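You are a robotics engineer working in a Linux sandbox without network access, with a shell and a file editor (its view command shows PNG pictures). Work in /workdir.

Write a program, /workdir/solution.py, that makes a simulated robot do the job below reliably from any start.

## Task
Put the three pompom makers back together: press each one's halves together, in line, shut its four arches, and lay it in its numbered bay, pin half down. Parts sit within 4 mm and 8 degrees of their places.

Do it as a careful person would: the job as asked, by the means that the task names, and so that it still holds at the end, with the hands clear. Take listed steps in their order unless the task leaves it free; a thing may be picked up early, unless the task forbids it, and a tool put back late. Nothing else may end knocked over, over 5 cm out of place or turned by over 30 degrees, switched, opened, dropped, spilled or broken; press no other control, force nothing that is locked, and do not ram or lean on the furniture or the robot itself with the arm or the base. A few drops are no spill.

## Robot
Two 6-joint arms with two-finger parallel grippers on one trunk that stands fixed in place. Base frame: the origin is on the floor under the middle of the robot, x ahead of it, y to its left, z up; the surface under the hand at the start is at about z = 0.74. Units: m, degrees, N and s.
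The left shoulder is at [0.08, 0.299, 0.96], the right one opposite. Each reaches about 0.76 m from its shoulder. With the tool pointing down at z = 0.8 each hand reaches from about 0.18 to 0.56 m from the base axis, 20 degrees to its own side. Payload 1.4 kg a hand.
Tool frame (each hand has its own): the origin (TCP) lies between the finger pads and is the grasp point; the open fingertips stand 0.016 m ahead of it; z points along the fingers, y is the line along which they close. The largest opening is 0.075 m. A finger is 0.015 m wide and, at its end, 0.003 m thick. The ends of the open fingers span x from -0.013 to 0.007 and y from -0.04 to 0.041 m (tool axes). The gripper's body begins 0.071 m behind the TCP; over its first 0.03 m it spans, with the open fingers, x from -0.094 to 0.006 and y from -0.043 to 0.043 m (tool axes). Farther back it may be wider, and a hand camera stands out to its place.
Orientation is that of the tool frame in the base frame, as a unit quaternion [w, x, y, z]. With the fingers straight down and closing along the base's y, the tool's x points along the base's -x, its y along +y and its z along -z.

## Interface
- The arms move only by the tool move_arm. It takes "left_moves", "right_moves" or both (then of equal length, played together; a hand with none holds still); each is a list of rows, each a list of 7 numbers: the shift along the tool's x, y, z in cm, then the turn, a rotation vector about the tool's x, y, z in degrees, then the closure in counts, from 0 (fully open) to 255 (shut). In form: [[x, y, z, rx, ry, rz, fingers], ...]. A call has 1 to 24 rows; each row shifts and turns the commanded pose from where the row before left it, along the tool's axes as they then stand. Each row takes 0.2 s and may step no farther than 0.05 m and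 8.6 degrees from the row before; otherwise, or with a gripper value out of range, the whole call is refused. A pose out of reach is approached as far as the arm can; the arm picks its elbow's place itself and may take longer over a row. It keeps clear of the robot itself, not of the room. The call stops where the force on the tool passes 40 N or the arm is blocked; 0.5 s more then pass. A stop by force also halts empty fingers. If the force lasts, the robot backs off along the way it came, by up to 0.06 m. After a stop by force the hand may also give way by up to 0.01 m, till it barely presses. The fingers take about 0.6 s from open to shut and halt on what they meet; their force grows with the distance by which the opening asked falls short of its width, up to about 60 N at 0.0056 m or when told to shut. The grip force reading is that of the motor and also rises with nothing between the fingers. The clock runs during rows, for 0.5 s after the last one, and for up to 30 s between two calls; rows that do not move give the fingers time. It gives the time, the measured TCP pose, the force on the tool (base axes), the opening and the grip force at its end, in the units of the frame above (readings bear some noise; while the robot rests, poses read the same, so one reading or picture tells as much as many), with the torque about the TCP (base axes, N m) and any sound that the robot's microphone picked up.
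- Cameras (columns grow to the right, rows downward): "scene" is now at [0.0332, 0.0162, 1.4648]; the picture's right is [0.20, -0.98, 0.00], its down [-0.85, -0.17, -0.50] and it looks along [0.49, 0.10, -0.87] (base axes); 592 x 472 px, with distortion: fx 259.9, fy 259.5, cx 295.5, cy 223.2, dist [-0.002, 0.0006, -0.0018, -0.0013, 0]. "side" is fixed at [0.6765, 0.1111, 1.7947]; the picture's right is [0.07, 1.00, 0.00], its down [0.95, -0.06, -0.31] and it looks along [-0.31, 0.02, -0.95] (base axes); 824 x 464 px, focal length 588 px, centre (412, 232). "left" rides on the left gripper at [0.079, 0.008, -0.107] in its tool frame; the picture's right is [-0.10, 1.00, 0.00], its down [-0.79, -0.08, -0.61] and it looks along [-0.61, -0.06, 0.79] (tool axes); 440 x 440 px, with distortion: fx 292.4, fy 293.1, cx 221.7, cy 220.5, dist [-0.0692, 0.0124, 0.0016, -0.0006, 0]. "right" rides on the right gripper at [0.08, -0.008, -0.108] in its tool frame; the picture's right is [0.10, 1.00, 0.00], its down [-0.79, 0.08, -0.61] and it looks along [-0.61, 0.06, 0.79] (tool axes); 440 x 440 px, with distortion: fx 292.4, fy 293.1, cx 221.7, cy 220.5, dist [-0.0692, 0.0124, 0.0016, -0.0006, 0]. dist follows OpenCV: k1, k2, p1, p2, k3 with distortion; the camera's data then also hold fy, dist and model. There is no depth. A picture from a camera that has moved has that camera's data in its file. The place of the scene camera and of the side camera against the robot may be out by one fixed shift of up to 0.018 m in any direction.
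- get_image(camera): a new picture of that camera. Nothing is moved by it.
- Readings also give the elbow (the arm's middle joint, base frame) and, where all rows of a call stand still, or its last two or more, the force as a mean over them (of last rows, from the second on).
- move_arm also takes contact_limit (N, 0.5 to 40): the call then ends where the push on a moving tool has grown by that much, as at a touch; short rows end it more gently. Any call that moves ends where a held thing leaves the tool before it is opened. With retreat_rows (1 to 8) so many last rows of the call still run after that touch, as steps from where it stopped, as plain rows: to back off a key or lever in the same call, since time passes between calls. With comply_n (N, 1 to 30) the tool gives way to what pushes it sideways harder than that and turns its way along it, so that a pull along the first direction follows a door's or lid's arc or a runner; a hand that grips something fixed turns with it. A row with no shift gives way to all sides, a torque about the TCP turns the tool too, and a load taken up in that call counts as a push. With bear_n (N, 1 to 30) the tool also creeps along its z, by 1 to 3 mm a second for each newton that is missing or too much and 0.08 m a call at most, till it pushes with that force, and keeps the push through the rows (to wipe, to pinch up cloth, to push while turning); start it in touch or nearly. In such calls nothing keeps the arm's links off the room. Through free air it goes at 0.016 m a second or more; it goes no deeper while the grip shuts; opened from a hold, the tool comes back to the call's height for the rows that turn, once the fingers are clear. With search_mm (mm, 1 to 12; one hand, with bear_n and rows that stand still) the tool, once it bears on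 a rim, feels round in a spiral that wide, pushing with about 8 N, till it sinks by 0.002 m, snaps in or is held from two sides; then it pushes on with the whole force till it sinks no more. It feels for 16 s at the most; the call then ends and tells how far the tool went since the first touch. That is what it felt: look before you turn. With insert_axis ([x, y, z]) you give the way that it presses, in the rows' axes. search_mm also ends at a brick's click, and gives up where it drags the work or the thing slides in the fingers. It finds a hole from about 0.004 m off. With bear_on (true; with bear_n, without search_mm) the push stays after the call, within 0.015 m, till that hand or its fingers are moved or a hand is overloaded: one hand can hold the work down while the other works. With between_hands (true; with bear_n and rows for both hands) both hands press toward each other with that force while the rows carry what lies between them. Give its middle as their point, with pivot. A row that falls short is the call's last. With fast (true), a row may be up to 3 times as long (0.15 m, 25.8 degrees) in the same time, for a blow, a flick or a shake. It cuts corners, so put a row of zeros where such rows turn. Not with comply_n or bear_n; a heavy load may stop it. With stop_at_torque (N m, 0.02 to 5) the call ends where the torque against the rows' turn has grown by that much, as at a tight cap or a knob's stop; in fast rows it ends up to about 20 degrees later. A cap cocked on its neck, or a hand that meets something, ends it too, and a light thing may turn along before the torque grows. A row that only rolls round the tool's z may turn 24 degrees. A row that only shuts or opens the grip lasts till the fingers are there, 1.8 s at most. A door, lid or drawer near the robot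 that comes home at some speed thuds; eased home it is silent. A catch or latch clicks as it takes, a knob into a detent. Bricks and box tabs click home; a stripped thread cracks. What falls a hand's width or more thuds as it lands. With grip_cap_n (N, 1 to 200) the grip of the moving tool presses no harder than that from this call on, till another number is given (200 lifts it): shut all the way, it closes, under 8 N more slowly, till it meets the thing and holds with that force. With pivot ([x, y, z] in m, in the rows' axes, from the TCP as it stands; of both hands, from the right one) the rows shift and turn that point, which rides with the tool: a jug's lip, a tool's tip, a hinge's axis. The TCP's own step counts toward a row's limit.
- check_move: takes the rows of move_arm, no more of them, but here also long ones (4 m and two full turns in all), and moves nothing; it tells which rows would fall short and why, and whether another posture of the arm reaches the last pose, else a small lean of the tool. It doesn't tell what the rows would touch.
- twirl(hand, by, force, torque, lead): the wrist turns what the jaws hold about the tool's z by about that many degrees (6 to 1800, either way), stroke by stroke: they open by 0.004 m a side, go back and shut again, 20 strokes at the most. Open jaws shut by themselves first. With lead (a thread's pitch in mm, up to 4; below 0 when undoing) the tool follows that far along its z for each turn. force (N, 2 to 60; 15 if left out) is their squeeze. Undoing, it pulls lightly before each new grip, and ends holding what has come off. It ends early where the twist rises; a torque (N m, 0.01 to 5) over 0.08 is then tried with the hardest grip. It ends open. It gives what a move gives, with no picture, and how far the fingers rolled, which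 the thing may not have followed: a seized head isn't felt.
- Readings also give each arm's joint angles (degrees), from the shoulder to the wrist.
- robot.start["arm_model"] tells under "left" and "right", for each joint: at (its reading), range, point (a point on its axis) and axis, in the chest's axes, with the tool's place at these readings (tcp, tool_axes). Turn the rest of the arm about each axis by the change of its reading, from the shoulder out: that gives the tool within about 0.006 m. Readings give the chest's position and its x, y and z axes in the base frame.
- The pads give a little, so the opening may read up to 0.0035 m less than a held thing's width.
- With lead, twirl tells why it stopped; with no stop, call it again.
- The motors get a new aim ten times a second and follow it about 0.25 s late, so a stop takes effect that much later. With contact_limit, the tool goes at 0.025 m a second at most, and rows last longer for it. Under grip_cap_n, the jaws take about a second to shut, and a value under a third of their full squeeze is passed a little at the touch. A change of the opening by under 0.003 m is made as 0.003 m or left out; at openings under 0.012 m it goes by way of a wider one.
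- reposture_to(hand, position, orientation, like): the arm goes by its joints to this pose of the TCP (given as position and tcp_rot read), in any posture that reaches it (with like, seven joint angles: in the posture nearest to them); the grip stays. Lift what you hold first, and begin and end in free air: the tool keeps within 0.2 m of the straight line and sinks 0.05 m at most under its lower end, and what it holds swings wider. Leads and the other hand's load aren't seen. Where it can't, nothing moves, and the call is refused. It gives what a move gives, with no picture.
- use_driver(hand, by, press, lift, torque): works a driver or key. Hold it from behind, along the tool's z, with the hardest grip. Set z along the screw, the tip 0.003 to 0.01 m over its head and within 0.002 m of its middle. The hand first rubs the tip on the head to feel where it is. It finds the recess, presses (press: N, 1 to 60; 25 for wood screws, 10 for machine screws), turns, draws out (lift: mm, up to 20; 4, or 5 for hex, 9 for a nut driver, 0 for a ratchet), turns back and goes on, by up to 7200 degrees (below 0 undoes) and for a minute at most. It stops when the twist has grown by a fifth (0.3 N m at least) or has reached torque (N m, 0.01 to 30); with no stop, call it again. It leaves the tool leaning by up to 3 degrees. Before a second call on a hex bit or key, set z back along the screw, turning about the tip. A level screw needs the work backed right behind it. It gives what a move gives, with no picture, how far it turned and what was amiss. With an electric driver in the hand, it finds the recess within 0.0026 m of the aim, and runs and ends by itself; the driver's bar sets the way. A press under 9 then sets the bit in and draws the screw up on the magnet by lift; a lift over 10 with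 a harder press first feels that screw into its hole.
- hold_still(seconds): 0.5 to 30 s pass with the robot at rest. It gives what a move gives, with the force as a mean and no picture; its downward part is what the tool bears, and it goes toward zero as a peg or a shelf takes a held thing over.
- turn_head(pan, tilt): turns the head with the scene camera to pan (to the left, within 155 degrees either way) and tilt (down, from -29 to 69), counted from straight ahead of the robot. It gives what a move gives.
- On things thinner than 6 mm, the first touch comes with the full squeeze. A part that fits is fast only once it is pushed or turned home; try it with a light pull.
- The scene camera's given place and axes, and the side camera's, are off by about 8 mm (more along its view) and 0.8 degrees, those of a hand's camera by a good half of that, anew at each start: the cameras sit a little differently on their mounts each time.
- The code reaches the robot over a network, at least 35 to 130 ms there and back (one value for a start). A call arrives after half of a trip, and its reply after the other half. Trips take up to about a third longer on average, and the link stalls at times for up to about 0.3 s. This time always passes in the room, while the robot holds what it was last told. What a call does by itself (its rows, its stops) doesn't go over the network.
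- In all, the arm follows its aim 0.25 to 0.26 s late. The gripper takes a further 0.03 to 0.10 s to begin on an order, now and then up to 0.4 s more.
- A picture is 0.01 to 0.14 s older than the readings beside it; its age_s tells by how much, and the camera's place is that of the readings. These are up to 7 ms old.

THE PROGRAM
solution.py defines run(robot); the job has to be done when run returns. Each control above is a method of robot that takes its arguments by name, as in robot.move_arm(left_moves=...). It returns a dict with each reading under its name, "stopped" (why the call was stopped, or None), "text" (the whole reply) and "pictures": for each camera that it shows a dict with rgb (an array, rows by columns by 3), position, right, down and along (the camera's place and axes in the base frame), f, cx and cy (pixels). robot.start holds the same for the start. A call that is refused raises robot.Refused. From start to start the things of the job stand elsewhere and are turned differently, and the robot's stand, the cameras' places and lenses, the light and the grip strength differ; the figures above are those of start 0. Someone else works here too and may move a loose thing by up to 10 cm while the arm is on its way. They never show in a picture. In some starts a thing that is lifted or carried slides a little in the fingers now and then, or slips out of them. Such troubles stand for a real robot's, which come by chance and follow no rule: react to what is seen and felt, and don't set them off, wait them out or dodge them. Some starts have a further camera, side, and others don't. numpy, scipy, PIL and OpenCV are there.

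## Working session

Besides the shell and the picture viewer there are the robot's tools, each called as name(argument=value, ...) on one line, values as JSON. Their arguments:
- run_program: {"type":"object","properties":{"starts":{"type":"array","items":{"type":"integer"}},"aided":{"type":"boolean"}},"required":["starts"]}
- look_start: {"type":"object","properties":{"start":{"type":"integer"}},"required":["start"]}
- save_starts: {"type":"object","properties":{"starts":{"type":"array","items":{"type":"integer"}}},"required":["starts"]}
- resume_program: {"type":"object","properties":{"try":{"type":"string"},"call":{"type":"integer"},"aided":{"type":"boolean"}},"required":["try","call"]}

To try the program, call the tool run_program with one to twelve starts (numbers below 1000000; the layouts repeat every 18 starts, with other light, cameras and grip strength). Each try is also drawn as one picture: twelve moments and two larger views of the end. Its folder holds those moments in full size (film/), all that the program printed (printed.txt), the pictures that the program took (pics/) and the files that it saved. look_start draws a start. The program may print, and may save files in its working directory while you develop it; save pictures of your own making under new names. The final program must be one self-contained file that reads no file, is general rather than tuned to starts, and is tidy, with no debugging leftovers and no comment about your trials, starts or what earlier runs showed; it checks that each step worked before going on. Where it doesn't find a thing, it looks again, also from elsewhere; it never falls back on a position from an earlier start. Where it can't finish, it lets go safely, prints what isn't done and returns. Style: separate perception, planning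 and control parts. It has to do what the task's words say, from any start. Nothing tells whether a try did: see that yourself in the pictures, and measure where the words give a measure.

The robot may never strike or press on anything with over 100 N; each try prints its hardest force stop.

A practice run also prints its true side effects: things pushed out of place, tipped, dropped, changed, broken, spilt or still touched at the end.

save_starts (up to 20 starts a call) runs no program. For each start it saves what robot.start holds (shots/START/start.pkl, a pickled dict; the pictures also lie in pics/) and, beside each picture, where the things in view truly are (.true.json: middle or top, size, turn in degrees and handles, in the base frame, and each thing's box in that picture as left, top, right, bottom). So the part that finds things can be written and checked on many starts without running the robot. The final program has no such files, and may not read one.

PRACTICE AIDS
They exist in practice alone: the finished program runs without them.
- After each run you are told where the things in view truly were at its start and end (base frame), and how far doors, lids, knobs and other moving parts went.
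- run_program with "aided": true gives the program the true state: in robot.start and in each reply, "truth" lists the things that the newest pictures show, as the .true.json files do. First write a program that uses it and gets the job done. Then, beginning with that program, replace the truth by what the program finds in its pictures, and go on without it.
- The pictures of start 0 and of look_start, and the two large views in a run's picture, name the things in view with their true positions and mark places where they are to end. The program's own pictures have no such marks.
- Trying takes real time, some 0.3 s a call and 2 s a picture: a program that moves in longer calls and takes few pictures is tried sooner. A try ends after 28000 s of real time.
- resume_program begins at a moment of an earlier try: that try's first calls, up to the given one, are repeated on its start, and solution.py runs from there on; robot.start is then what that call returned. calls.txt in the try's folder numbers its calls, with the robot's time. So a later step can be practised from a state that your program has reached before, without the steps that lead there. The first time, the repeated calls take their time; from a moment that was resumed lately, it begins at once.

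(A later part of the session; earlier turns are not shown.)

```bash
cd /workdir; cat src/4_calib.py src/5_control.py
```

```text
# =============================================================================================
# Calibration: where the hands and their cameras truly are
# =============================================================================================

MOVING_JOINTS = [0, 1, 3, 4, 5, 6]
EASY_POSTURE = np.array([0, 20, 90, 60, 90, 0]) * DEG


class ArmModel:
    """Kinematics of one arm, as read and as corrected by the errors estimated so far."""

    OFFSETS, GAINS, BASE, CAMERA = slice(0, 6), slice(6, 12), slice(12, 18), slice(18, 24)
    SPREAD = np.r_[np.array([1.5, 2, 2, 4, 2.5, 2.5]) * DEG, [0.002, 0.008, 0.008, 0.01, 0.005, 0.003],
                   [0.015] * 3, [0.5 * DEG] * 3, [0.005] * 3, [0.5 * DEG] * 3]

    def __init__(self, start, side):
        model = start["arm_model"][side]
        chest = pose(start["chest position"], np.array(start["chest axes"]).T)
        self.rest = np.array(model["at"])[MOVING_JOINTS] * DEG
        self.limits = np.array(model["range"])[MOVING_JOINTS] * DEG
        self.points = apply(chest, np.array(model["point"])[MOVING_JOINTS])
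        self.axes = np.array(model["axis"])[MOVING_JOINTS] @ chest[:3, :3].T
        self.axes /= np.linalg.norm(self.axes, axis=1)[:, None]
        self.tool_at_rest = chest @ pose(model["tcp"], Rotation.from_matrix(np.array(model["tool_axes"]).T).as_matrix())
        self.twists = np.zeros((6, 4, 4))
        self.twists[:, :3, :3], self.twists[:, :3, 3] = np.cross(np.eye(3), self.axes[:, None]), np.cross(self.points, self.axes)
        self.errors = np.zeros(len(self.SPREAD))
        self.given_mount = inverse(self.tool(self.rest, False)) @ camera_pose(start["pictures"][side])

    def forward(self, joints, true=True):
        """Pose of the tool and its rates of change with the joints, for one posture or many."""
        errors = self.errors * true
        swings = (joints - self.rest + errors[self.OFFSETS] + errors[self.GAINS] * (joints - EASY_POSTURE))[..., None, None]
        steps = np.eye(4) + np.sin(swings) * self.twists + (1 - np.cos(swings)) * (self.twists @ self.twists)
        links = [displaced(pose(self.points[0]), errors[self.BASE]) @ pose(-self.points[0])]
        for joint in range(6):
            links.append(links[-1] @ steps[..., joint, :, :])
        tool, links = links[-1] @ self.tool_at_rest, np.stack(links[1:], -3)
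        axes = (links[..., :3, :3] @ self.axes[..., None])[..., 0]
        levers = tool[..., None, :3, 3] - (links[..., :3, :3] @ self.points[..., None])[..., 0] - links[..., :3, 3]
        return tool, np.concatenate([np.cross(axes, levers), axes], -1).swapaxes(-1, -2)

    def tool(self, joints, true=True):
        return self.forward(joints, true)[0]

    def solve(self, goals, seeds, within=2e-5, rounds=25):
        """Joints for many tool poses, and which of them are reached."""
        joints, pending = np.array(seeds, float), np.arange(len(goals))
        for _ in range(rounds):
            if not len(pending):
                break
            tools, rates = self.forward(joints[pending])
            errors = difference(tools, goals[pending])
            far = np.abs(errors).max(1) > within
            pending, rates, errors = pending[far], rates[far], errors[far, :, None]
            steps = np.linalg.solve(rates.swapaxes(1, 2) @ rates + 1e-5 * np.eye(6), rates.swapaxes(1, 2) @ errors)[..., 0]
            steps *= np.minimum(1, 0.5 / np.abs(steps).max(1, keepdims=True))
            joints[pending] = np.clip(joints[pending] + steps, *self.limits.T)
        return joints, ~np.isin(np.arange(len(goals)), pending)

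    def posture(self, goals):
        """A first guess of the joints for these tool poses."""
        outward = goals[:, :2, 3] - 0.2 * goals[:, :2, 2] - self.points[0, :2]
        bearing = np.arctan2(outward[:, 1], outward[:, 0])
        seeds = np.tile(EASY_POSTURE, (len(goals), 1))
        seeds[:, 0] = bearing * self.axes[0, 2]
        seeds[:, 5] = wrap(bearing - heading_of(goals)) * (self.axes[5] @ self.tool_at_rest[:3, 2])
        return seeds

    def reach(self, goal, seed=None):
        """Joints for one tool pose."""
        joints, reached = self.solve(goal[None], self.posture(goal[None]) if seed is None else [seed])
        if not reached[0]:
            raise Setback("a place is out of reach")
        return joints[0]

    def ease(self, joints):
        """How far the joints are from their limits and the elbow from stretched."""
        spare = np.minimum(joints - self.limits[:, 0], self.limits[:, 1] - joints).min(-1)
        return np.minimum(spare, (joints[..., 2] - 25 * DEG) / 2)

    def mount(self):
        return displaced(self.given_mount, self.errors[self.CAMERA])

    def camera(self, joints):
        return self.tool(joints) @ self.mount()

    def sensitivity(self, joints, point):
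        """How a point fixed to the camera shifts and turns with each error."""
        def about(centre):
            return np.block([[np.eye(3), np.cross(np.eye(3), point - centre).T], [np.zeros((3, 3)), np.eye(3)]])

        tool, rates = self.forward(joints)
        rates = about(tool[:3, 3]) @ rates
        return np.c_[rates, rates * (joints - EASY_POSTURE), about(self.points[0]),
                     about(apply(tool, self.mount()[:3, 3])) @ np.kron(np.eye(2), tool[:3, :3])]


class Calibration:
    """Kalman filter over both arms' errors and the poses of things that lie still on the board."""

    PLAY = np.r_[1.2 * MM, 1.2 * MM, 0.7 * MM, [0.4 * DEG] * 3]
    LYING = np.array([0.05, 0.05, 0.5 * MM, 0.25 * DEG, 0.25 * DEG, 0.5])
    GATE = 25

    def __init__(self, arms):
        self.arms, self.landmarks = list(arms), {}
        self.covariance = np.diag(np.tile(ArmModel.SPREAD, len(self.arms)) ** 2)

    def _arm_slot(self, arm):
        return self.arms.index(arm) * len(arm.SPREAD) + np.arange(len(arm.SPREAD))

    def _landmark_slot(self, name):
        return len(self.arms) * len(ArmModel.SPREAD) + 6 * list(self.landmarks).index(name) + np.arange(6)

    def forget(self, name):
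        if name in self.landmarks:
            slot = self._landmark_slot(name)
            self.covariance = np.delete(np.delete(self.covariance, slot, 0), slot, 1)
            del self.landmarks[name]

    def _update(self, measure, noise):
        """Iterated update; measure() gives the misfit and its rates of change with the state."""
        errors, landmarks = [arm.errors for arm in self.arms], dict(self.landmarks)

        def settle(change):
            for arm, before in zip(self.arms, errors):
                arm.errors = before + change[self._arm_slot(arm)]
            for name, before in landmarks.items():
                self.landmarks[name] = displaced(before, change[self._landmark_slot(name)])

        change = np.zeros(len(self.covariance))
        for _ in range(3):
            misfit, rates = measure()
            surprise = misfit - rates @ change
            weight = np.linalg.inv(rates @ self.covariance @ rates.T + noise)
            gain = self.covariance @ rates.T @ weight
            change = -gain @ surprise
            settle(change)
        if surprise @ weight @ surprise > self.GATE:
            settle(0 * change)
            return False
        self.covariance = self.covariance - gain @ rates @ self.covariance
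        self.covariance = (self.covariance + self.covariance.T) / 2
        return True

    def see_fingers(self, arm, tip_in_camera):
        """Takes in where the camera sees the point between the fingertips."""
        def measure():
            mount = arm.mount()
            rates = np.zeros((3, len(self.covariance)))
            rates[:, self._arm_slot(arm)[arm.CAMERA]] = np.c_[np.eye(3), np.cross(np.eye(3), mount[:3, :3] @ tip_in_camera).T]
            return apply(mount, tip_in_camera) - (0, 0, TIP), rates

        return self._update(measure, np.eye(3) * (0.4 * MM) ** 2)

    def see_lying(self, arm, joints, name, in_camera, covariance, height):
        """Takes in a sighting of a thing that should lie level with its origin at this height; gives its pose."""
        def measure():
            seen = arm.camera(joints) @ in_camera
            rates = np.zeros((6, len(self.covariance)))
            rates[:, self._arm_slot(arm)] = arm.sensitivity(joints, seen[:3, 3])
            rates[:, self._landmark_slot(name)] = -np.eye(6)
            return difference(self.landmarks[name], seen), rates

        slot = self._arm_slot(arm)
        self.covariance[slot, slot] += (0.01 * arm.SPREAD) ** 2
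        noise = 2 * covariance[:6, :6] + np.diag(self.PLAY ** 2)
        if name not in self.landmarks or not self._update(measure, noise):
            self.forget(name)
            seen = arm.camera(joints) @ in_camera
            self.landmarks[name] = level(*seen[:2, 3], height, yaw_of(seen))
            self.covariance = np.pad(self.covariance, (0, 6))
            self.covariance[-6:, -6:] = np.diag(self.LYING ** 2)
            if not self._update(measure, noise):
                self.forget(name)
        return arm.camera(joints) @ in_camera



# =============================================================================================
# Control: one arm with its gripper and camera
# =============================================================================================

SIDES = {"left": 1, "right": -1}
OWN_GRIPPER = np.r_[box_corners((7,), (-100, 100), (-47, -80)), box_corners((-40,), (-100, 100), (-77, -80))]
FINGER_HULL = np.r_[box_corners((-5.5, 8.5), (0, 2.5), (16,)), box_corners((-52, 11), (0, 19), (-50,))]
BODY_HULLS = (np.r_[box_corners((-52, 11), (-25, 25), (-50,)), box_corners((-95, 11), (-50, 50), (-71, -200))],
              box_corners((0, 100), (-30, 30), (-90, -140)))


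def finger_hulls(gap):
    return [(FINGER_HULL + (0, gap / 2, 0)) * (1, side, 1) for side in (1, -1)]


class HandView(View):
    """A picture of a hand's camera, with the hand's own body and the other hand left out."""

    def __init__(self, hand, picture):
        super().__init__(picture, hand.arm.camera(hand.joints))
        self.arm, self.joints, self.gap = hand.arm, hand.joints, hand.gap
        self.hide(apply(hand.pose, OWN_GRIPPER))
        for hull in finger_hulls(hand.gap):
            self.hide(apply(hand.pose, hull), self.clear_of_fingers)
        for hull in (*finger_hulls(hand.partner.gap), *BODY_HULLS):
            self.hide(apply(hand.partner.pose, hull))
        self.follow_calibration()

    def follow_calibration(self):
        self.camera = self.arm.camera(self.joints)
        self.fingers = [Body(finger_mesh(self.gap), self.arm.tool(self.joints))]


@dataclass
class Load:
    """A part in the fingers: its body in the tool frame, its width, and the tool's pose when it was taken."""
    name: tuple
    body: Body
    width: float
    taken_at: np.ndarray


class Hand:
    """Brings the tool to true poses in spite of soft joints and friction."""

    FRICTION = np.array([0.27, 0.7, 0.43, 0.4, 0.33, 0.42]) * DEG       # how far each joint trails its command
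    STIFFNESS = np.array([80, 80, 80, 10, 10, 10])                      # N m per radian
    STILL = 0.05 * DEG
    NUDGING = [2, 3, 4]                                                 # joints with short levers

    def __init__(self, robot, side):
        self.robot, self.side, self.sign = robot, side, SIDES[side]
        self.arm = ArmModel(robot.start, side)
        self.joints, self.lead = self.arm.rest, np.zeros(6)             # the command is joints + lead
        self.closure, self.heard, self.load, self.partner = 0, "", None, None
        self.home = shift(0.23, 0.46 * self.sign, 0.95) @ tool_down(0.6 * self.sign)
        self._read(robot.start)

    @property
    def pose(self):
        return self.arm.tool(self.joints)

    @property
    def parked(self):
        return distance(self.pose, self.home) < 0.06

    @property
    def carried(self):
        return self.load.body.at(self.pose @ self.load.body.pose)

    def holding_at(self, place):
        """The tool pose that has the load at this place."""
        return place @ inverse(self.load.body.pose)

    def _read(self, reply):
        """Takes the joint readings, refined by the position reading."""
        def reading(name):
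            return np.array(reply[f"{self.side}_{name}"])

        joints = reading("joint angles")[MOVING_JOINTS] * DEG
        tool, rates = self.arm.forward(joints, False)
        joints += np.linalg.pinv(rates[:3]) @ (reading("position") - tool[:3, 3])
        self.lead, self.joints = self.lead - (joints - self.joints), joints
        self.gap = float(reading("finger_gap"))

    def _send(self, commands, **options):
        """Commands these joint angles, row by row."""
        for first in range(0, len(commands), 24):
            part = np.array([self.joints + self.lead, *commands[first:first + 24]])
            poses = self.arm.tool(part, False)
            steps = np.linalg.inv(poses[:-1]) @ poses[1:]
            rows = [[*row, self.closure] for row in np.c_[steps[:, :3, 3] * 100, rotation_vector(steps) / DEG].tolist()]
            try:
                reply = self.robot.move_arm(**{self.side + "_moves": rows}, **options)
            except self.robot.Refused as refusal:
                raise Setback(f"the {self.side} hand's move was refused: {refusal}") from refusal
            self.lead = part[-1] - self.joints
            self._read(reply)
            self.partner._read(reply)
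            self.heard = reply["text"].partition("heard:")[2].partition("\n")[0]
            trouble = reply["stopped"] or f"{self.side} hand out of reach" in reply["text"] and "out of reach"
            if trouble:
                self.lead = np.zeros(6)
            if self.load and self.gap < self.load.width - 4 * MM:
                self.load, trouble = None, "the part slipped out"
            if trouble:
                raise Setback(f"the {self.side} hand was stopped: {trouble}")

    def _track(self, goals, step):
        """Joint angles along straight lines through the goals."""
        track, here = [self.joints], self.pose
        for goal in goals:
            change = difference(here, goal)
            count = int(max(np.linalg.norm(change[:3]) / step, np.linalg.norm(change[3:]) / (6 * DEG))) + 1
            for share in np.arange(1, count + 1) / count:
                track.append(self.arm.reach(displaced(here, change * share), track[-1]))
            here = goal
        return track

    def _drive(self, track, touching=False):
        """Follows the track, leading each joint that has to move by its friction."""
        lead, commands, anchor = np.clip(self.lead, -self.FRICTION / 2, self.FRICTION / 2), [], track[0]
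        for joints in track[1:]:
            moving = np.abs(joints - anchor) > self.STILL
            lead = np.where(moving, self.FRICTION * np.clip((joints - anchor) / (2 * self.STILL), -1, 1), lead)
            anchor = np.where(moving, joints, anchor)
            commands.append(joints + lead)
        wound = self.lead - np.clip(self.lead, -2 * self.FRICTION, 2 * self.FRICTION)
        self._send([self.joints + self.lead - wound * share for share in (0.5, 1) if wound.any()] + commands)
        if not touching:
            trust = np.interp(np.abs(self.joints - track[0]) / DEG, (0.1, 0.2, 2, 10), (0, 0.3, 0.3, 0.8))
            self.lead = np.clip(self.lead + trust * (lead - self.lead), -1.25 * self.FRICTION, 1.25 * self.FRICTION)

    def move(self, *goals, step=0.02, touching=False):
        """Moves along straight lines; touching says that the tool may end up held back by something."""
        self._drive(self._track(goals, step), touching)

    def nudge(self, goal, within=1 * MM, slack=1.0, tries=5):
        """Corrects a small error of position; in height, slack times as much will do."""
        for _ in range(tries):
            tool, rates = self.arm.forward(self.joints)
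            error = (goal - tool)[:3, 3]
            if abs(error[2]) < slack * within and np.linalg.norm(error[:2]) < within:
                return
            weight = np.array([1, 1, 1 / slack])
            joints = self.joints.copy()
            joints[self.NUDGING] += np.linalg.lstsq(np.r_[rates[:3, self.NUDGING] * weight[:, None], 0.02 * np.eye(3)],
                                                    np.r_[0.85 * error * weight, 0, 0, 0], rcond=None)[0]
            self._drive([self.joints, joints])

    def go(self, goal):
        """Swings through free air to a pose, the tool's point on a straight line where the arm allows."""
        start, target = self.pose, self.arm.reach(goal)
        count = int(max(distance(start, goal) / 0.03, np.abs(target - self.joints).sum() / (9 * DEG),
                        np.linalg.norm(difference(start, goal)[3:]) / (5 * DEG))) + 1
        shares = np.r_[np.arange(count), count - 0.5, count - 0.15, count][:, None] / count
        between = self.joints + (target - self.joints) * shares
        poses = self.arm.tool(between)
        poses[:, :3, 3] = start[:3, 3] + (goal - start)[:3, 3] * shares
        straight, reached = self.arm.solve(poses, between)
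        self._drive(straight if reached.all() else between)

    def park(self):
        if not self.parked:
            self.go(self.home)

    def bear_down(self, force, point=(0, 0, TIP), rows=4):
        """Winds the soft joints up so that this point of the tool bears down on what it touches."""
        tool, rates = self.arm.forward(self.joints)
        lead = rates.T @ np.r_[0, 0, -force, np.cross(tool[:3, :3] @ point, (0, 0, -force))] / self.STIFFNESS
        self._send([self.joints + self.lead + (lead - self.lead) * share for share in np.arange(1, rows + 1) / rows])

    def open(self, gap=MAX_GAP):
        closure, self.load = round(255 * (1 - min(gap / MAX_GAP, 1))), None
        if closure != self.closure:
            self.closure = closure
            self._send([self.joints + self.lead])

    def shut(self, force):
        if self.closure != 255:
            self.closure = 255
            self._send([self.joints + self.lead] * 3, grip_cap_n=force)

    def view(self):
        return HandView(self, self.robot.get_image(camera=self.side)["pictures"][self.side])
```

```bash
cd /workdir; cat src/6_plan.py src/7_scene.py
```

```text
# =============================================================================================
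# Planning: grips, ways and places to work
# =============================================================================================

FROM_PADS = shift(-1.5 * MM, 0, -9.5 * MM)      # the TCP, from where the pads grip
FROM_TIPS = shift(-1.5 * MM, 0, -TIP)
FAR_LOOK, NEAR_LOOK, HUB_LOOK = shift(z=-0.09), shift(z=-0.035), shift(z=-0.06)
HUB_TOP = shift(z=17 * MM)
STAND_FRONT, STAND_TOP = 0.15, 0.835
BULKS = np.array([(0, 0, 16, 48), (0, 0, -80, 64), (80, 0, -107, 50)]) * MM      # balls around the hand: x, y, z, radius
SWEEP_START, SWEEP_END = 205 * DEG, -8 * DEG
SWEPT_END = {"right": 0, "left": 1}
BENCH_YAW = -55 * DEG
DETOUR = 1.5                                    # cost of setting a thing down once more


@dataclass(frozen=True)
class Hold:
    """A way to grip a part: the pads' height on it, its width there, and the headings that suit."""
    height: float
    width: float
    opening: float
    force: float
    headings: tuple

    def grips(self, pitch_weight):
        """Tool poses in the part's frame, with their costs."""
        options = list(product(self.headings, (0, 180), (-20, -10, 0, 10, 20, 28, 35, 40, 45)))
        grips = [shift(z=self.height) @ tool_down((heading + flip) * DEG, pitch * DEG) @ FROM_PADS for heading, flip, pitch in options]
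        heading, _, pitch = np.array(options).T
        grazing = 3 * ramp(pitch, 20, 45) ** 2
        return np.array(grips), pitch_weight * (pitch / 30) ** 2 + grazing + 0.2 * (heading / 45) ** 2 * (max(self.headings) < 60)


def ring_hold(size):
    return Hold(6.5 * MM, size * MM, (size + 15) * MM, 30, (0, -15, 15, -30, 30, -45, 45))


def hold_for(name, body):
    """A pin half is taken by its boss, a shut maker by its upper ring, all else by the disc on top."""
    size, kind = name
    if kind == "pin":
        return Hold(-3.5 * MM, 8.3 * MM, 26 * MM, 25, tuple(range(-80, 81, 20)))
    if kind == "maker" and is_shut(body):
        return ring_hold(size)
    return Hold(14.5 * MM, disc_width(size) - 1.6 * MM, disc_width(size) + 16 * MM, 40, (0, -15, 15, -30, 30))


def is_shut(body):
    return np.abs(body.angles).max() < 15 * DEG


def sweep_point(size, side, angle):
    """Where the fingertips push, in the maker's frame, when that hand's arches stand at this angle."""
    hinge = turn(z=SWEPT_END[side] * np.pi) @ shift(hinge_reach(size)) @ turn(z=angle)
    return pose(apply(hinge, (-hinge_reach(size), -(size / 2 + 3) * MM, -9.5 * MM)))


def sweep_zone(size):
    """Points, in the maker's frame, over which arches and fingertips pass."""
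    reach = hinge_reach(size)
    arches = polar(np.linspace(0.2, 1, 6)[:, None] * (2 * reach + 11 * MM), np.linspace(180, 355, 24) * DEG)
    fingers = polar(np.linspace(0.5, 1, 3)[:, None] * (np.hypot(reach, size / 2 * MM) + 14 * MM), np.linspace(0, 80, 8) * DEG)
    one_end = at_height(np.r_[arches.reshape(-1, 2), fingers.reshape(-1, 2)] + (reach, 0), 0)
    return np.r_[one_end, -one_end]


def thinned(points, spacing):
    return points[np.unique(np.rint(points / spacing), axis=0, return_index=True)[1]]


def footprint(body):
    return thinned(body.at(np.eye(4)).faces().reshape(-1, 3) * (1, 1, 0), 7 * MM)


def wireframe(corners, spacing):
    shares = np.linspace(0, 1, 12)[:, None, None, None]
    return thinned((corners[:, None] * shares + corners * (1 - shares)).reshape(-1, 3), spacing)


@lru_cache(None)
def hand_points(gap):
    """Points on the parts of the fingers and of the gripper that can come near the board."""
    fingers = np.concatenate([wireframe(hull, 7 * MM) for hull in finger_hulls(gap)])
    body = np.concatenate([wireframe(hull[hull[:, 2] > -0.1], 22 * MM) for hull in BODY_HULLS])
    return fingers[fingers[:, 2] > -20 * MM], body


def strain(arm, tools):
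    """Cost of having the tool at each pose; infinite out of reach and at the robot's stand."""
    flat = tools.reshape(-1, 4, 4)
    seeds, cost = arm.posture(flat), np.full(len(flat), np.inf)
    wrists = np.linalg.norm(flat[:, :2, 3] - 0.2 * flat[:, :2, 2] - arm.points[0, :2], axis=1)
    likely = np.flatnonzero((np.abs(seeds[:, 5]) < 135 * DEG) & (wrists < 0.62))
    joints, reached = arm.solve(flat[likely], seeds[likely], 1e-3, 9)
    as_read, ease = arm.tool(joints, False), arm.ease(joints)
    bulks = apply_all(as_read, BULKS[:, :3])
    spare = (np.hypot((bulks[..., 0] - STAND_FRONT).clip(0), (bulks[..., 2] - STAND_TOP).clip(0)) - BULKS[:, 3]).min(1)
    spare = np.minimum(spare, as_read[:, 0, 3] - 0.215)
    cost[likely] = np.where(reached & (spare > 0) & (ease > 3 * DEG),
                            2 * ramp(spare, 20 * MM, 0) ** 2 + 2 * ramp(ease, 12 * DEG, 3 * DEG) ** 2, np.inf)
    return cost.reshape(tools.shape[:-2])


class Ground:
    """How far each point over the board is from each thing that lies there."""

    def __init__(self, board, things):
        self.board, self.low = board, board[:2, 3] - BOARD_HALF - 0.2
        self.shape = np.int32((BOARD_HALF + 0.2) * 2 / CELL)
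        self.away, self.top = {}, {}
        for name, body in things.items():
            faces, edges = body.faces(), np.zeros(self.shape, np.uint8)
            cv2.polylines(edges, list(np.int32((faces[..., :2] - self.low)[..., ::-1] / CELL + 0.5)), True, 1)
            cv2.drawContours(edges, cv2.findContours(edges, cv2.RETR_EXTERNAL, cv2.CHAIN_APPROX_SIMPLE)[0], -1, 1, -1)
            self.away[name], self.top[name] = cv2.distanceTransform(1 - edges, cv2.DIST_L2, 5) * CELL, faces[..., 2].max()

    def cells(self, points):
        cells = np.int32((points[..., :2] - self.low) / CELL + 0.5).clip(0, self.shape - 1)
        return cells[..., 0] * self.shape[1] + cells[..., 1]

    def rooms(self, points):
        """For each thing, how near each set of points comes to it, seen from above."""
        cells = self.cells(points)
        return {name: away.ravel()[cells].min(-1) for name, away in self.away.items()}

    def crowding(self, tools, gap, without):
        """Cost of how near a hand at each pose comes to things, to the board and to the card behind it."""
        fingers, body = (apply_all(tools, points) for points in hand_points(gap))
        points = np.concatenate([fingers, body], -2)
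        cells, clear = self.cells(points), body[..., 2].min(-1) - BOARD_TOP - 5 * MM
        for name in set(self.away) - set(without):
            gaps = np.hypot(self.away[name].ravel()[cells], (points[..., 2] - self.top[name]).clip(0))
            clear = np.minimum(clear, gaps.min(-1))
        behind = points[..., 0] - 0.15 * (points[..., 2] - BOARD_TOP) - self.board[0, 3] - BOARD_HALF[0]
        return 6 * ramp(clear, 12 * MM, 0) ** 2 + 4 * ramp(behind.max(-1), -20 * MM, 30 * MM) ** 2


@dataclass
class Transfer:
    """A hand takes a part with this grip and carries it through these poses, the last being where it is to lie."""
    cost: float
    hand: Hand = None
    hold: Hold = None
    grip: np.ndarray = None
    path: np.ndarray = None
    final: bool = True


@dataclass
class Bench:
    """A place at which a maker can be joined and shut, and what has to make room first."""
    cost: float
    place: np.ndarray = None
    blockers: tuple = ()


class Planner:
    """Weighs the options for the scene as it is now; whim adds chance, so that a retry goes another way."""

    def __init__(self, hands, board, things, whim):
        self.hands, self.board, self.things, self.whim = hands, board, things, whim
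        self.ground = Ground(board, things)

    def _places(self, height, yaws, margin, spacing):
        xs, ys = (np.arange(-(half // step), half // step + 1) * step for half, step in zip(BOARD_HALF - margin, spacing))
        return np.array([level(*apply(self.board, (x, y, height)), yaw) for x, y, yaw in product(xs, ys, yaws)])

    def _edge_cost(self, places):
        inside = (BOARD_HALF - np.abs(apply(inverse(self.board), places[:, :3, 3])[:, :2])).min(1)
        return np.where(inside > 0.03, ramp(inside, 0.08, 0.04) ** 2, np.inf)

    def _carry_path(self, name, start, goal, swing):
        """Level poses just high enough to pass over everything, from above the start down to the goal."""
        path = np.array([level(*(start[:3, 3] + (goal - start)[:3, 3] * share), yaw_of(start) + swing * share)
                         for share in np.linspace(0, 1, 5)])
        rooms = self.ground.rooms(apply_all(path, footprint(self.things[name])))
        tops = [self.ground.top[other] for other, room in rooms.items() if other != name and room.min() < 0.04]
        carried = path.copy()
        carried[:, 2, 3] = max([BOARD_TOP + 16 * MM] + tops) + 14 * MM + REST[name[1]]
        return np.r_[carried, path[-1:]]

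    def transfer(self, name, start, goal, base=None):
        """The best way to carry a part in one go; base is the thing that it is put on or into."""
        hold, without = hold_for(name, self.things[name]), [name, base, *company(self.things, name)]
        grips, costs = hold.grips(3.0 if base and base != HOLDER else 0.7)
        costs = costs + self.ground.crowding(start @ grips, hold.opening, without)
        swing = wrap(yaw_of(goal) - yaw_of(start), np.pi)
        paths = [self._carry_path(name, start, goal, turned) for turned in (swing, swing - np.copysign(np.pi, swing))]
        best = Transfer(np.inf)
        for hand in self.hands:
            taking = costs + strain(hand.arm, np.array([start @ grips, start @ grips @ FAR_LOOK])).max(0)
            for path, turning in zip(paths, (abs(swing), np.pi - abs(swing))):
                able = np.flatnonzero(taking < best.cost)
                total = taking[able] + 0.15 * turning + self.whim(len(able)) + strain(hand.arm, path[-1] @ grips[able])
                able, total = able[total < best.cost], total[total < best.cost]
                total += self.ground.crowding(path[-1] @ grips[able], hold.opening, without)
                total += strain(hand.arm, path[:-1, None] @ grips[able]).max(0) / 2
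                if total.min(initial=np.inf) < best.cost:
                    best = Transfer(total.min(), hand, hold, grips[able[total.argmin()]], path)
        return best

    def free_spots(self, name, count, keep_free=None):
        """Handy places where a part can be set down, the best first."""
        body, side = self.things[name], {"pin": 1, "socket": -1, "maker": 0}[name[1]]
        places = self._places(REST[name[1]], np.arange(6) * 30 * DEG, 0.04, (0.025, 0.03))
        points = apply_all(places, footprint(body))
        room = np.min([room for other, room in self.ground.rooms(points).items() if other != name], 0)
        if keep_free is not None:
            room = np.minimum(room, cKDTree(keep_free[:, :2]).query(points[..., :2], distance_upper_bound=0.05)[0].min(1) - 0.01)
        cost = np.linalg.norm(places[:, :2, 3] - (0.38, 0.24 * side), axis=1) / 0.1 + self._edge_cost(places)
        cost = cost + np.where(room > 8 * MM, 3 * ramp(room, 30 * MM, 8 * MM) ** 2, np.inf) + self.whim(len(places))
        return [places[index] for index in np.argsort(cost)[:count] if np.isfinite(cost[index])]

    def route(self, name, goal, base=None):
        """The next transfer toward a goal: to the goal itself, or to a spot from which a better grip can be had."""
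        start = self.things[name].pose
        best = self.transfer(name, start, goal, base)
        least = best.cost
        for spot in self.free_spots(name, 24) if least > DETOUR + 0.5 else ():
            onward = self.transfer(name, spot, goal, base).cost + DETOUR
            if onward + 0.3 < least:
                first = self.transfer(name, start, spot)
                if onward + first.cost / 2 < least:
                    best, least = replace(first, final=False), onward + first.cost / 2
        if not np.isfinite(least):
            raise Setback(f"no way was found to carry the {title(name)}")
        return best

    def aside(self, name, keep_free):
        """A spot for a part that has to make room."""
        spots = self.free_spots(name, 16, keep_free)
        if not spots:
            raise Setback(f"there is no room for the {title(name)}")
        costs = [self.transfer(name, self.things[name].pose, spot).cost + 0.05 * rank for rank, spot in enumerate(spots)]
        return spots[np.argmin(costs)]

    def _leans(self, size, places, without):
        """Cost of shutting a maker at each place, and for each hand the lean that suits there."""
        pitches = np.array([0, -12, 15, 28]) * DEG
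        total, chosen = 0, {}
        for hand in self.hands:
            leans = np.array([tool_down(75 * DEG, pitch, -35 * DEG * hand.sign) @ FROM_TIPS for pitch in pitches])
            low = [sweep_point(size, hand.side, angle) for angle in np.linspace(SWEEP_START, SWEEP_END, 5)]
            stations = np.array([*(point @ leans for point in low), raised(low[0], 0.04) @ leans, HUB_TOP @ leans @ HUB_LOOK])
            tools = places[:, None, None] @ stations
            cost = strain(hand.arm, tools).max(1) + self.ground.crowding(tools[:, :5], 0.0, without).max(1) + (pitches / (25 * DEG)) ** 2
            total, chosen[hand.side] = total + cost.min(1), leans[cost.argmin(1)]
        return total, chosen

    def _joining_cost(self, size, place):
        """Cost of bringing the socket half onto a pin half here, directly or with a change of grip."""
        socket = size, "socket"
        grips, costs = hold_for(socket, None).grips(3.0)
        regripped = DETOUR + min((strain(hand.arm, place @ grips) + costs).min() for hand in self.hands)
        return min(regripped, self.transfer(socket, self.things[socket].pose, place, (size, "pin")).cost)

    def bench(self, size):
        """The best place to join and shut the maker of this size."""
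        joined = (size, "maker") in self.things
        lower = (size, "maker" if joined else "pin")
        places = self._places(HALF_HEIGHT, np.array([-40, -55, -70, -85]) * DEG, 0.04, (0.0125, 0.025))
        places = np.r_[[levelled(self.things[lower].facing(BENCH_YAW).pose)], places[np.abs(places[:, 1, 3]) < 0.25]]
        rooms = self.ground.rooms(apply_all(places, sweep_zone(size)))
        del rooms[lower]
        if not joined:
            rooms[size, "socket"] = self.ground.rooms(apply_all(places, footprint(self.things[lower])))[size, "socket"]
        fixed = [HOLDER, *company(self.things, HOLDER)]
        cost = self._edge_cost(places) + self.whim(len(places)) + DETOUR * (np.arange(len(places)) > 0)
        cost += 0.5 * (places[:, 1, 3] / 0.2) ** 2 + 0.3 * ((yaw_of(places) - BENCH_YAW) / (20 * DEG)) ** 2
        for name, room in rooms.items():
            cost = cost + np.where(room > 8 * MM, ramp(room, 20 * MM, 8 * MM) ** 2, np.inf if name in fixed else DETOUR)
        blockers = [tuple(name for name, room in rooms.items() if room[index] <= 8 * MM) for index in range(len(places))]
        benches = []
        for group in sorted(set(blockers), key=len):
            limit = min((bench.cost for bench in benches), default=np.inf) + DETOUR
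            own = np.flatnonzero([others == group for others in blockers] & (cost < limit))
            if len(own):
                total = cost[own] + self._leans(size, places[own], [lower, (size, "socket"), *group])[0]
                benches += [Bench(total[index], places[own[index]], group) for index in np.argsort(total)[:40]]
        best = Bench(np.inf)
        for bench in sorted(benches, key=lambda bench: bench.cost)[:30]:
            if bench.cost < best.cost and not joined:
                bench.cost += self._joining_cost(size, bench.place)
            best = min(best, bench, key=lambda bench: bench.cost)
        return best

    def leans_at(self, size, place):
        """Each hand's lean for shutting a maker where it lies."""
        cost, leans = self._leans(size, place[None], [(size, "maker")])
        if not np.isfinite(cost[0]):
            raise Setback(f"the {title((size, 'maker'))} is out of one hand's reach")
        return {side: lean[0] for side, lean in leans.items()}


def survey_pose(hand, board, outward, whim):
    """A tool pose from which the camera overlooks the board's depth, this far to the hand's side of its middle."""
    poses, costs = [], []
    sideways, heading = 0.1 * (whim(1) - whim(1))[0], 0.4 * (whim(1) - whim(1))[0]
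    for pitch, height in product(np.arange(-10, 26, 5) * DEG, (0.34, 0.32, 0.3, 0.27, 0.24)):
        axes = tool_down(heading, pitch)
        camera = board[:3, 3] + (-BOARD_HALF[0] - 0.045 - height * np.tan(pitch), hand.sign * outward + sideways, height)
        poses.append(pose(camera) @ axes @ pose(-hand.arm.mount()[:3, 3]))
        costs.append(((pitch - 5 * DEG) / (15 * DEG)) ** 2 + (0.34 - height) / 0.04)
    return poses[np.argmin(costs + strain(hand.arm, np.array(poses)))]


# =============================================================================================
# Perception: the scene as last seen
# =============================================================================================

def bay_offset(holder, maker, size):
    """Shift and turn of a maker from its place in the holder."""
    return difference(bay_pose(holder, size), maker.facing(yaw_of(holder)).pose)


class Scene:
    """The board and the things on it; every sighting also improves the calibration."""

    def __init__(self, hands):
        self.board, self.things, self.joined = None, {}, set()
        self.calibration = Calibration(hand.arm for hand in hands)

    def see_fingers(self, hand):
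        view = hand.view()
        guess = view.fingers.pop()
        fit, = fit_bodies(view, [guess], freedoms=[freedom(guess, 6 * MM, 6 * MM, 0.3 * DEG, 0.3 * DEG)])
        self.calibration.see_fingers(hand.arm, apply(inverse(view.camera) @ fit.body.pose, (0, 0, TIP)))

    def see_board(self, picture):
        score, board = find_board(View(picture, camera_pose(picture)))
        self.board = board if score > 0.25 else None

    def put(self, name, body):
        """Sets where a thing is; what lies in the holder goes along with it."""
        if name == HOLDER:
            for other in company(self.things, HOLDER) if HOLDER in self.things else ():
                self.things[other] = self.things[other].at(body.pose @ inverse(self.things[HOLDER].pose) @ self.things[other].pose)
            body = Body(holder_mesh(), body.pose)
        self.things[name] = body

    def remove(self, name):
        self.calibration.forget(name)
        return self.things.pop(name, None)

    def note(self, *sightings):
        """Things that lie on the bare board tell how the camera truly stands."""
        in_camera = []
        for sighting in sightings:
            name, body = sighting.name, sighting.fit.body
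            self.put(name, body.facing(yaw_of(self.things[name].pose)) if name in self.things else body)
            in_camera.append(inverse(sighting.view.camera) @ self.things[name].pose)
        for sighting, seen in zip(sightings, in_camera):
            name, view = sighting.name, sighting.view
            if name == HOLDER or on_board(self.board, self.things[name].pose[:3, 3]) and not company(self.things, name):
                self.calibration.see_lying(view.arm, view.joints, name, seen, sighting.fit.covariance, BOARD_TOP + REST[name[1]])
        for sighting, seen in zip(sightings, in_camera):
            sighting.view.follow_calibration()
            self.put(sighting.name, self.things[sighting.name].at(sighting.view.camera @ seen))

    def search_holder(self, view):
        top, known = TopView([view], self.board), [laden_holder(self.things)] if HOLDER in self.things else []
        guesses = known + [Body(known[0].mesh if known else holder_mesh(), top.find_holder())]
        sighting = best_of(sight(top, HOLDER, guess, slide=0.03, rise=0.03) for guess in guesses)
        if sighting and sighting.fit.agreement > 0.6:
            self.note(sighting)
            return True
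        return False

    def search_parts(self, views):
        """Finds all parts anew in views of the whole board, the most striking colours first."""
        taken = []
        for size in reversed(SIZES):
            for view in views:
                view.follow_calibration()
            found = self._search_size(TopView(views, self.board), size, taken)
            for kind in {"pin", "socket", "maker"} - set(found):
                self.remove((size, kind))
            self.note(*found.values())
            taken += [sighting.fit.body.pose for sighting in found.values()]
            if "maker" not in found and len(found) == 2:
                self.joined.discard(size)
            elif "maker" in found and size not in self.joined:
                self.split(size)

    def _search_size(self, top, size, taken):
        """A maker or its two halves: where they were, or else wherever they show."""
        def complete(least):
            return any(all(kind in found and found[kind].fit.agreement > least for kind in kinds) for kinds in (("maker",), halves))

        halves, found = ("pin", "socket"), {}
        expected = ("maker",) if size in self.joined else halves
        for name in {(size, kind) for kind in expected} & set(self.things):
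            if HOLDER in company(self.things, name):
                sighting = sight(top, name, self.things[name], [laden_holder(self.things, name)],
                                 slide=3 * MM, rise=2 * MM, tilt=0.03, spin=0.05, swing=0.02)
                if sighting:
                    return {name[1]: sighting}
            elif sighting := sight(top, name, self.things[name], slide=0.01, rise=0.008, tilt=0.05, swing=0.05):
                found[name[1]] = sighting
        for kinds, openings, least in ((expected, (0, WIDE_OPEN), 0.82), (expected, ANY_OPENING, 0.75), (("maker", *halves), ANY_OPENING, 0)):
            if not complete(least):
                for sighting in filter(None, recognise_parts(top, size, kinds, openings, taken)):
                    rivals = [kind for kind, other in found.items()
                              if kind == sighting.name[1] or distance(other.fit.body.pose, sighting.fit.body.pose) < 0.025]
                    if best_of([*map(found.get, rivals), sighting]) is sighting:
                        found = {kind: other for kind, other in found.items() if kind not in rivals} | {sighting.name[1]: sighting}
                    if complete(0.82):
                        break
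        if all(kind in found for kind in halves):
            return {kind: found[kind] for kind in halves}
        return {"maker": found["maker"]} if "maker" in found else found

    def split(self, size):
        """Counts a maker as two halves that only lie on each other."""
        maker = self.remove((size, "maker"))
        self.joined.discard(size)
        for kind, angles in zip(("pin", "socket"), maker.angles.reshape(2, 2)):
            self.things[size, kind] = Body(part_mesh(size, kind), maker.pose, angles)

    def _group(self, name):
        """The bodies that have to be fitted together to see this thing, itself first."""
        if name == HOLDER:
            return {name: laden_holder(self.things)}
        return {name: self.things[name]} | {other: laden_holder(self.things, name) if other == HOLDER else self.things[other]
                                            for other in company(self.things, name)}

    def locate(self, hand, name, reach=0.015, swing=0.05):
        """Measures a thing that should be within about this reach of where it was last seen."""
        view, group = hand.view(), self._group(name)
        guesses, freedoms = list(group.values()), [freedom(body, reach, reach, swing=swing) for body in group.values()]
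        if hand.load:
            guesses.append(hand.carried)
            freedoms.append(freedom(hand.carried, 3 * MM, 3 * MM, 0.06, 0.06, 0.05))
        fits = best_fits(view, guesses, freedoms, [NEAR_TO_FINE] + [COARSE_TO_FINE, FAR_TO_FINE] * (len(group) == 1))
        change = fits[0].body.change_from(guesses[0])
        if not convincing(fits[0], name) or np.linalg.norm(change[:2]) > 0.025 or abs(change[5]) > 20 * DEG:
            raise Setback(f"the {title(name)} is not where it was")
        if hand.load and convincing(fits[-1], hand.load.name):
            hand.load.body = fits[-1].body.at(inverse(hand.pose) @ fits[-1].body.pose)
        self.note(*reversed([Sighting(other, view, fit) for other, fit in zip(group, fits)]))
        return self.things[name]

    def see_load(self, hand):
        """Measures how the part sits in the fingers."""
        view, freedoms = hand.view(), [freedom(hand.carried, 5 * MM, 5 * MM, 0.12, 0.12, 0.05)]
        fit, = best_fits(view, [hand.carried], freedoms, (NEAR_TO_FINE, COARSE_TO_FINE))
        if not convincing(fit, hand.load.name):
            raise Setback(f"the {title(hand.load.name)} is not in the fingers as it should be")
        hand.load.body = fit.body.at(inverse(hand.pose) @ fit.body.pose)

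    def still_lies(self, hand, name):
        """Whether a part has stayed on the board under the lifted load."""
        guess = self.things[name]
        try:
            fit, = fit_bodies(hand.view(), [guess], [hand.carried], NEAR_TO_FINE, [freedom(guess, 4 * MM, 1.5 * MM, 0.01, 0.03, 0.03)])
        except Setback:
            return False
        return convincing(fit, name) and fit.body.change_from(guess)[2] < 6 * MM

    def see_over(self, hand, base):
        """Measures the load and the thing close under it in one picture; gives the load's pose."""
        view, lower = hand.view(), self._group(base)[base]

        def fit_both(slide, turning):
            freedoms = [freedom(lower, 4 * MM, 0.8 * MM, 0.005, 0.01, 0.01), freedom(hand.carried, slide, slide, turning, turning, 0.005)]
            return fit_bodies(view, [lower, hand.carried], (), NEAR_TO_FINE, freedoms)

        fits, after_slide = fit_both(0.5 * MM, 0.005), fit_both(4 * MM, 0.08)
        if after_slide[1].agreement > fits[1].agreement + 0.03:
            fits = after_slide
            hand.load.body = fits[1].body.at(inverse(hand.pose) @ fits[1].body.pose)
        if not (convincing(fits[0], base) and convincing(fits[1], hand.load.name)):
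            raise Setback(f"the {title(hand.load.name)} is not over the {title(base)}")
        found = fits[0].body.pose
        self.put(base, lower.at(level(*found[:2, 3], lower.pose[2, 3], yaw_of(found))))
        return fits[1].body.pose
```

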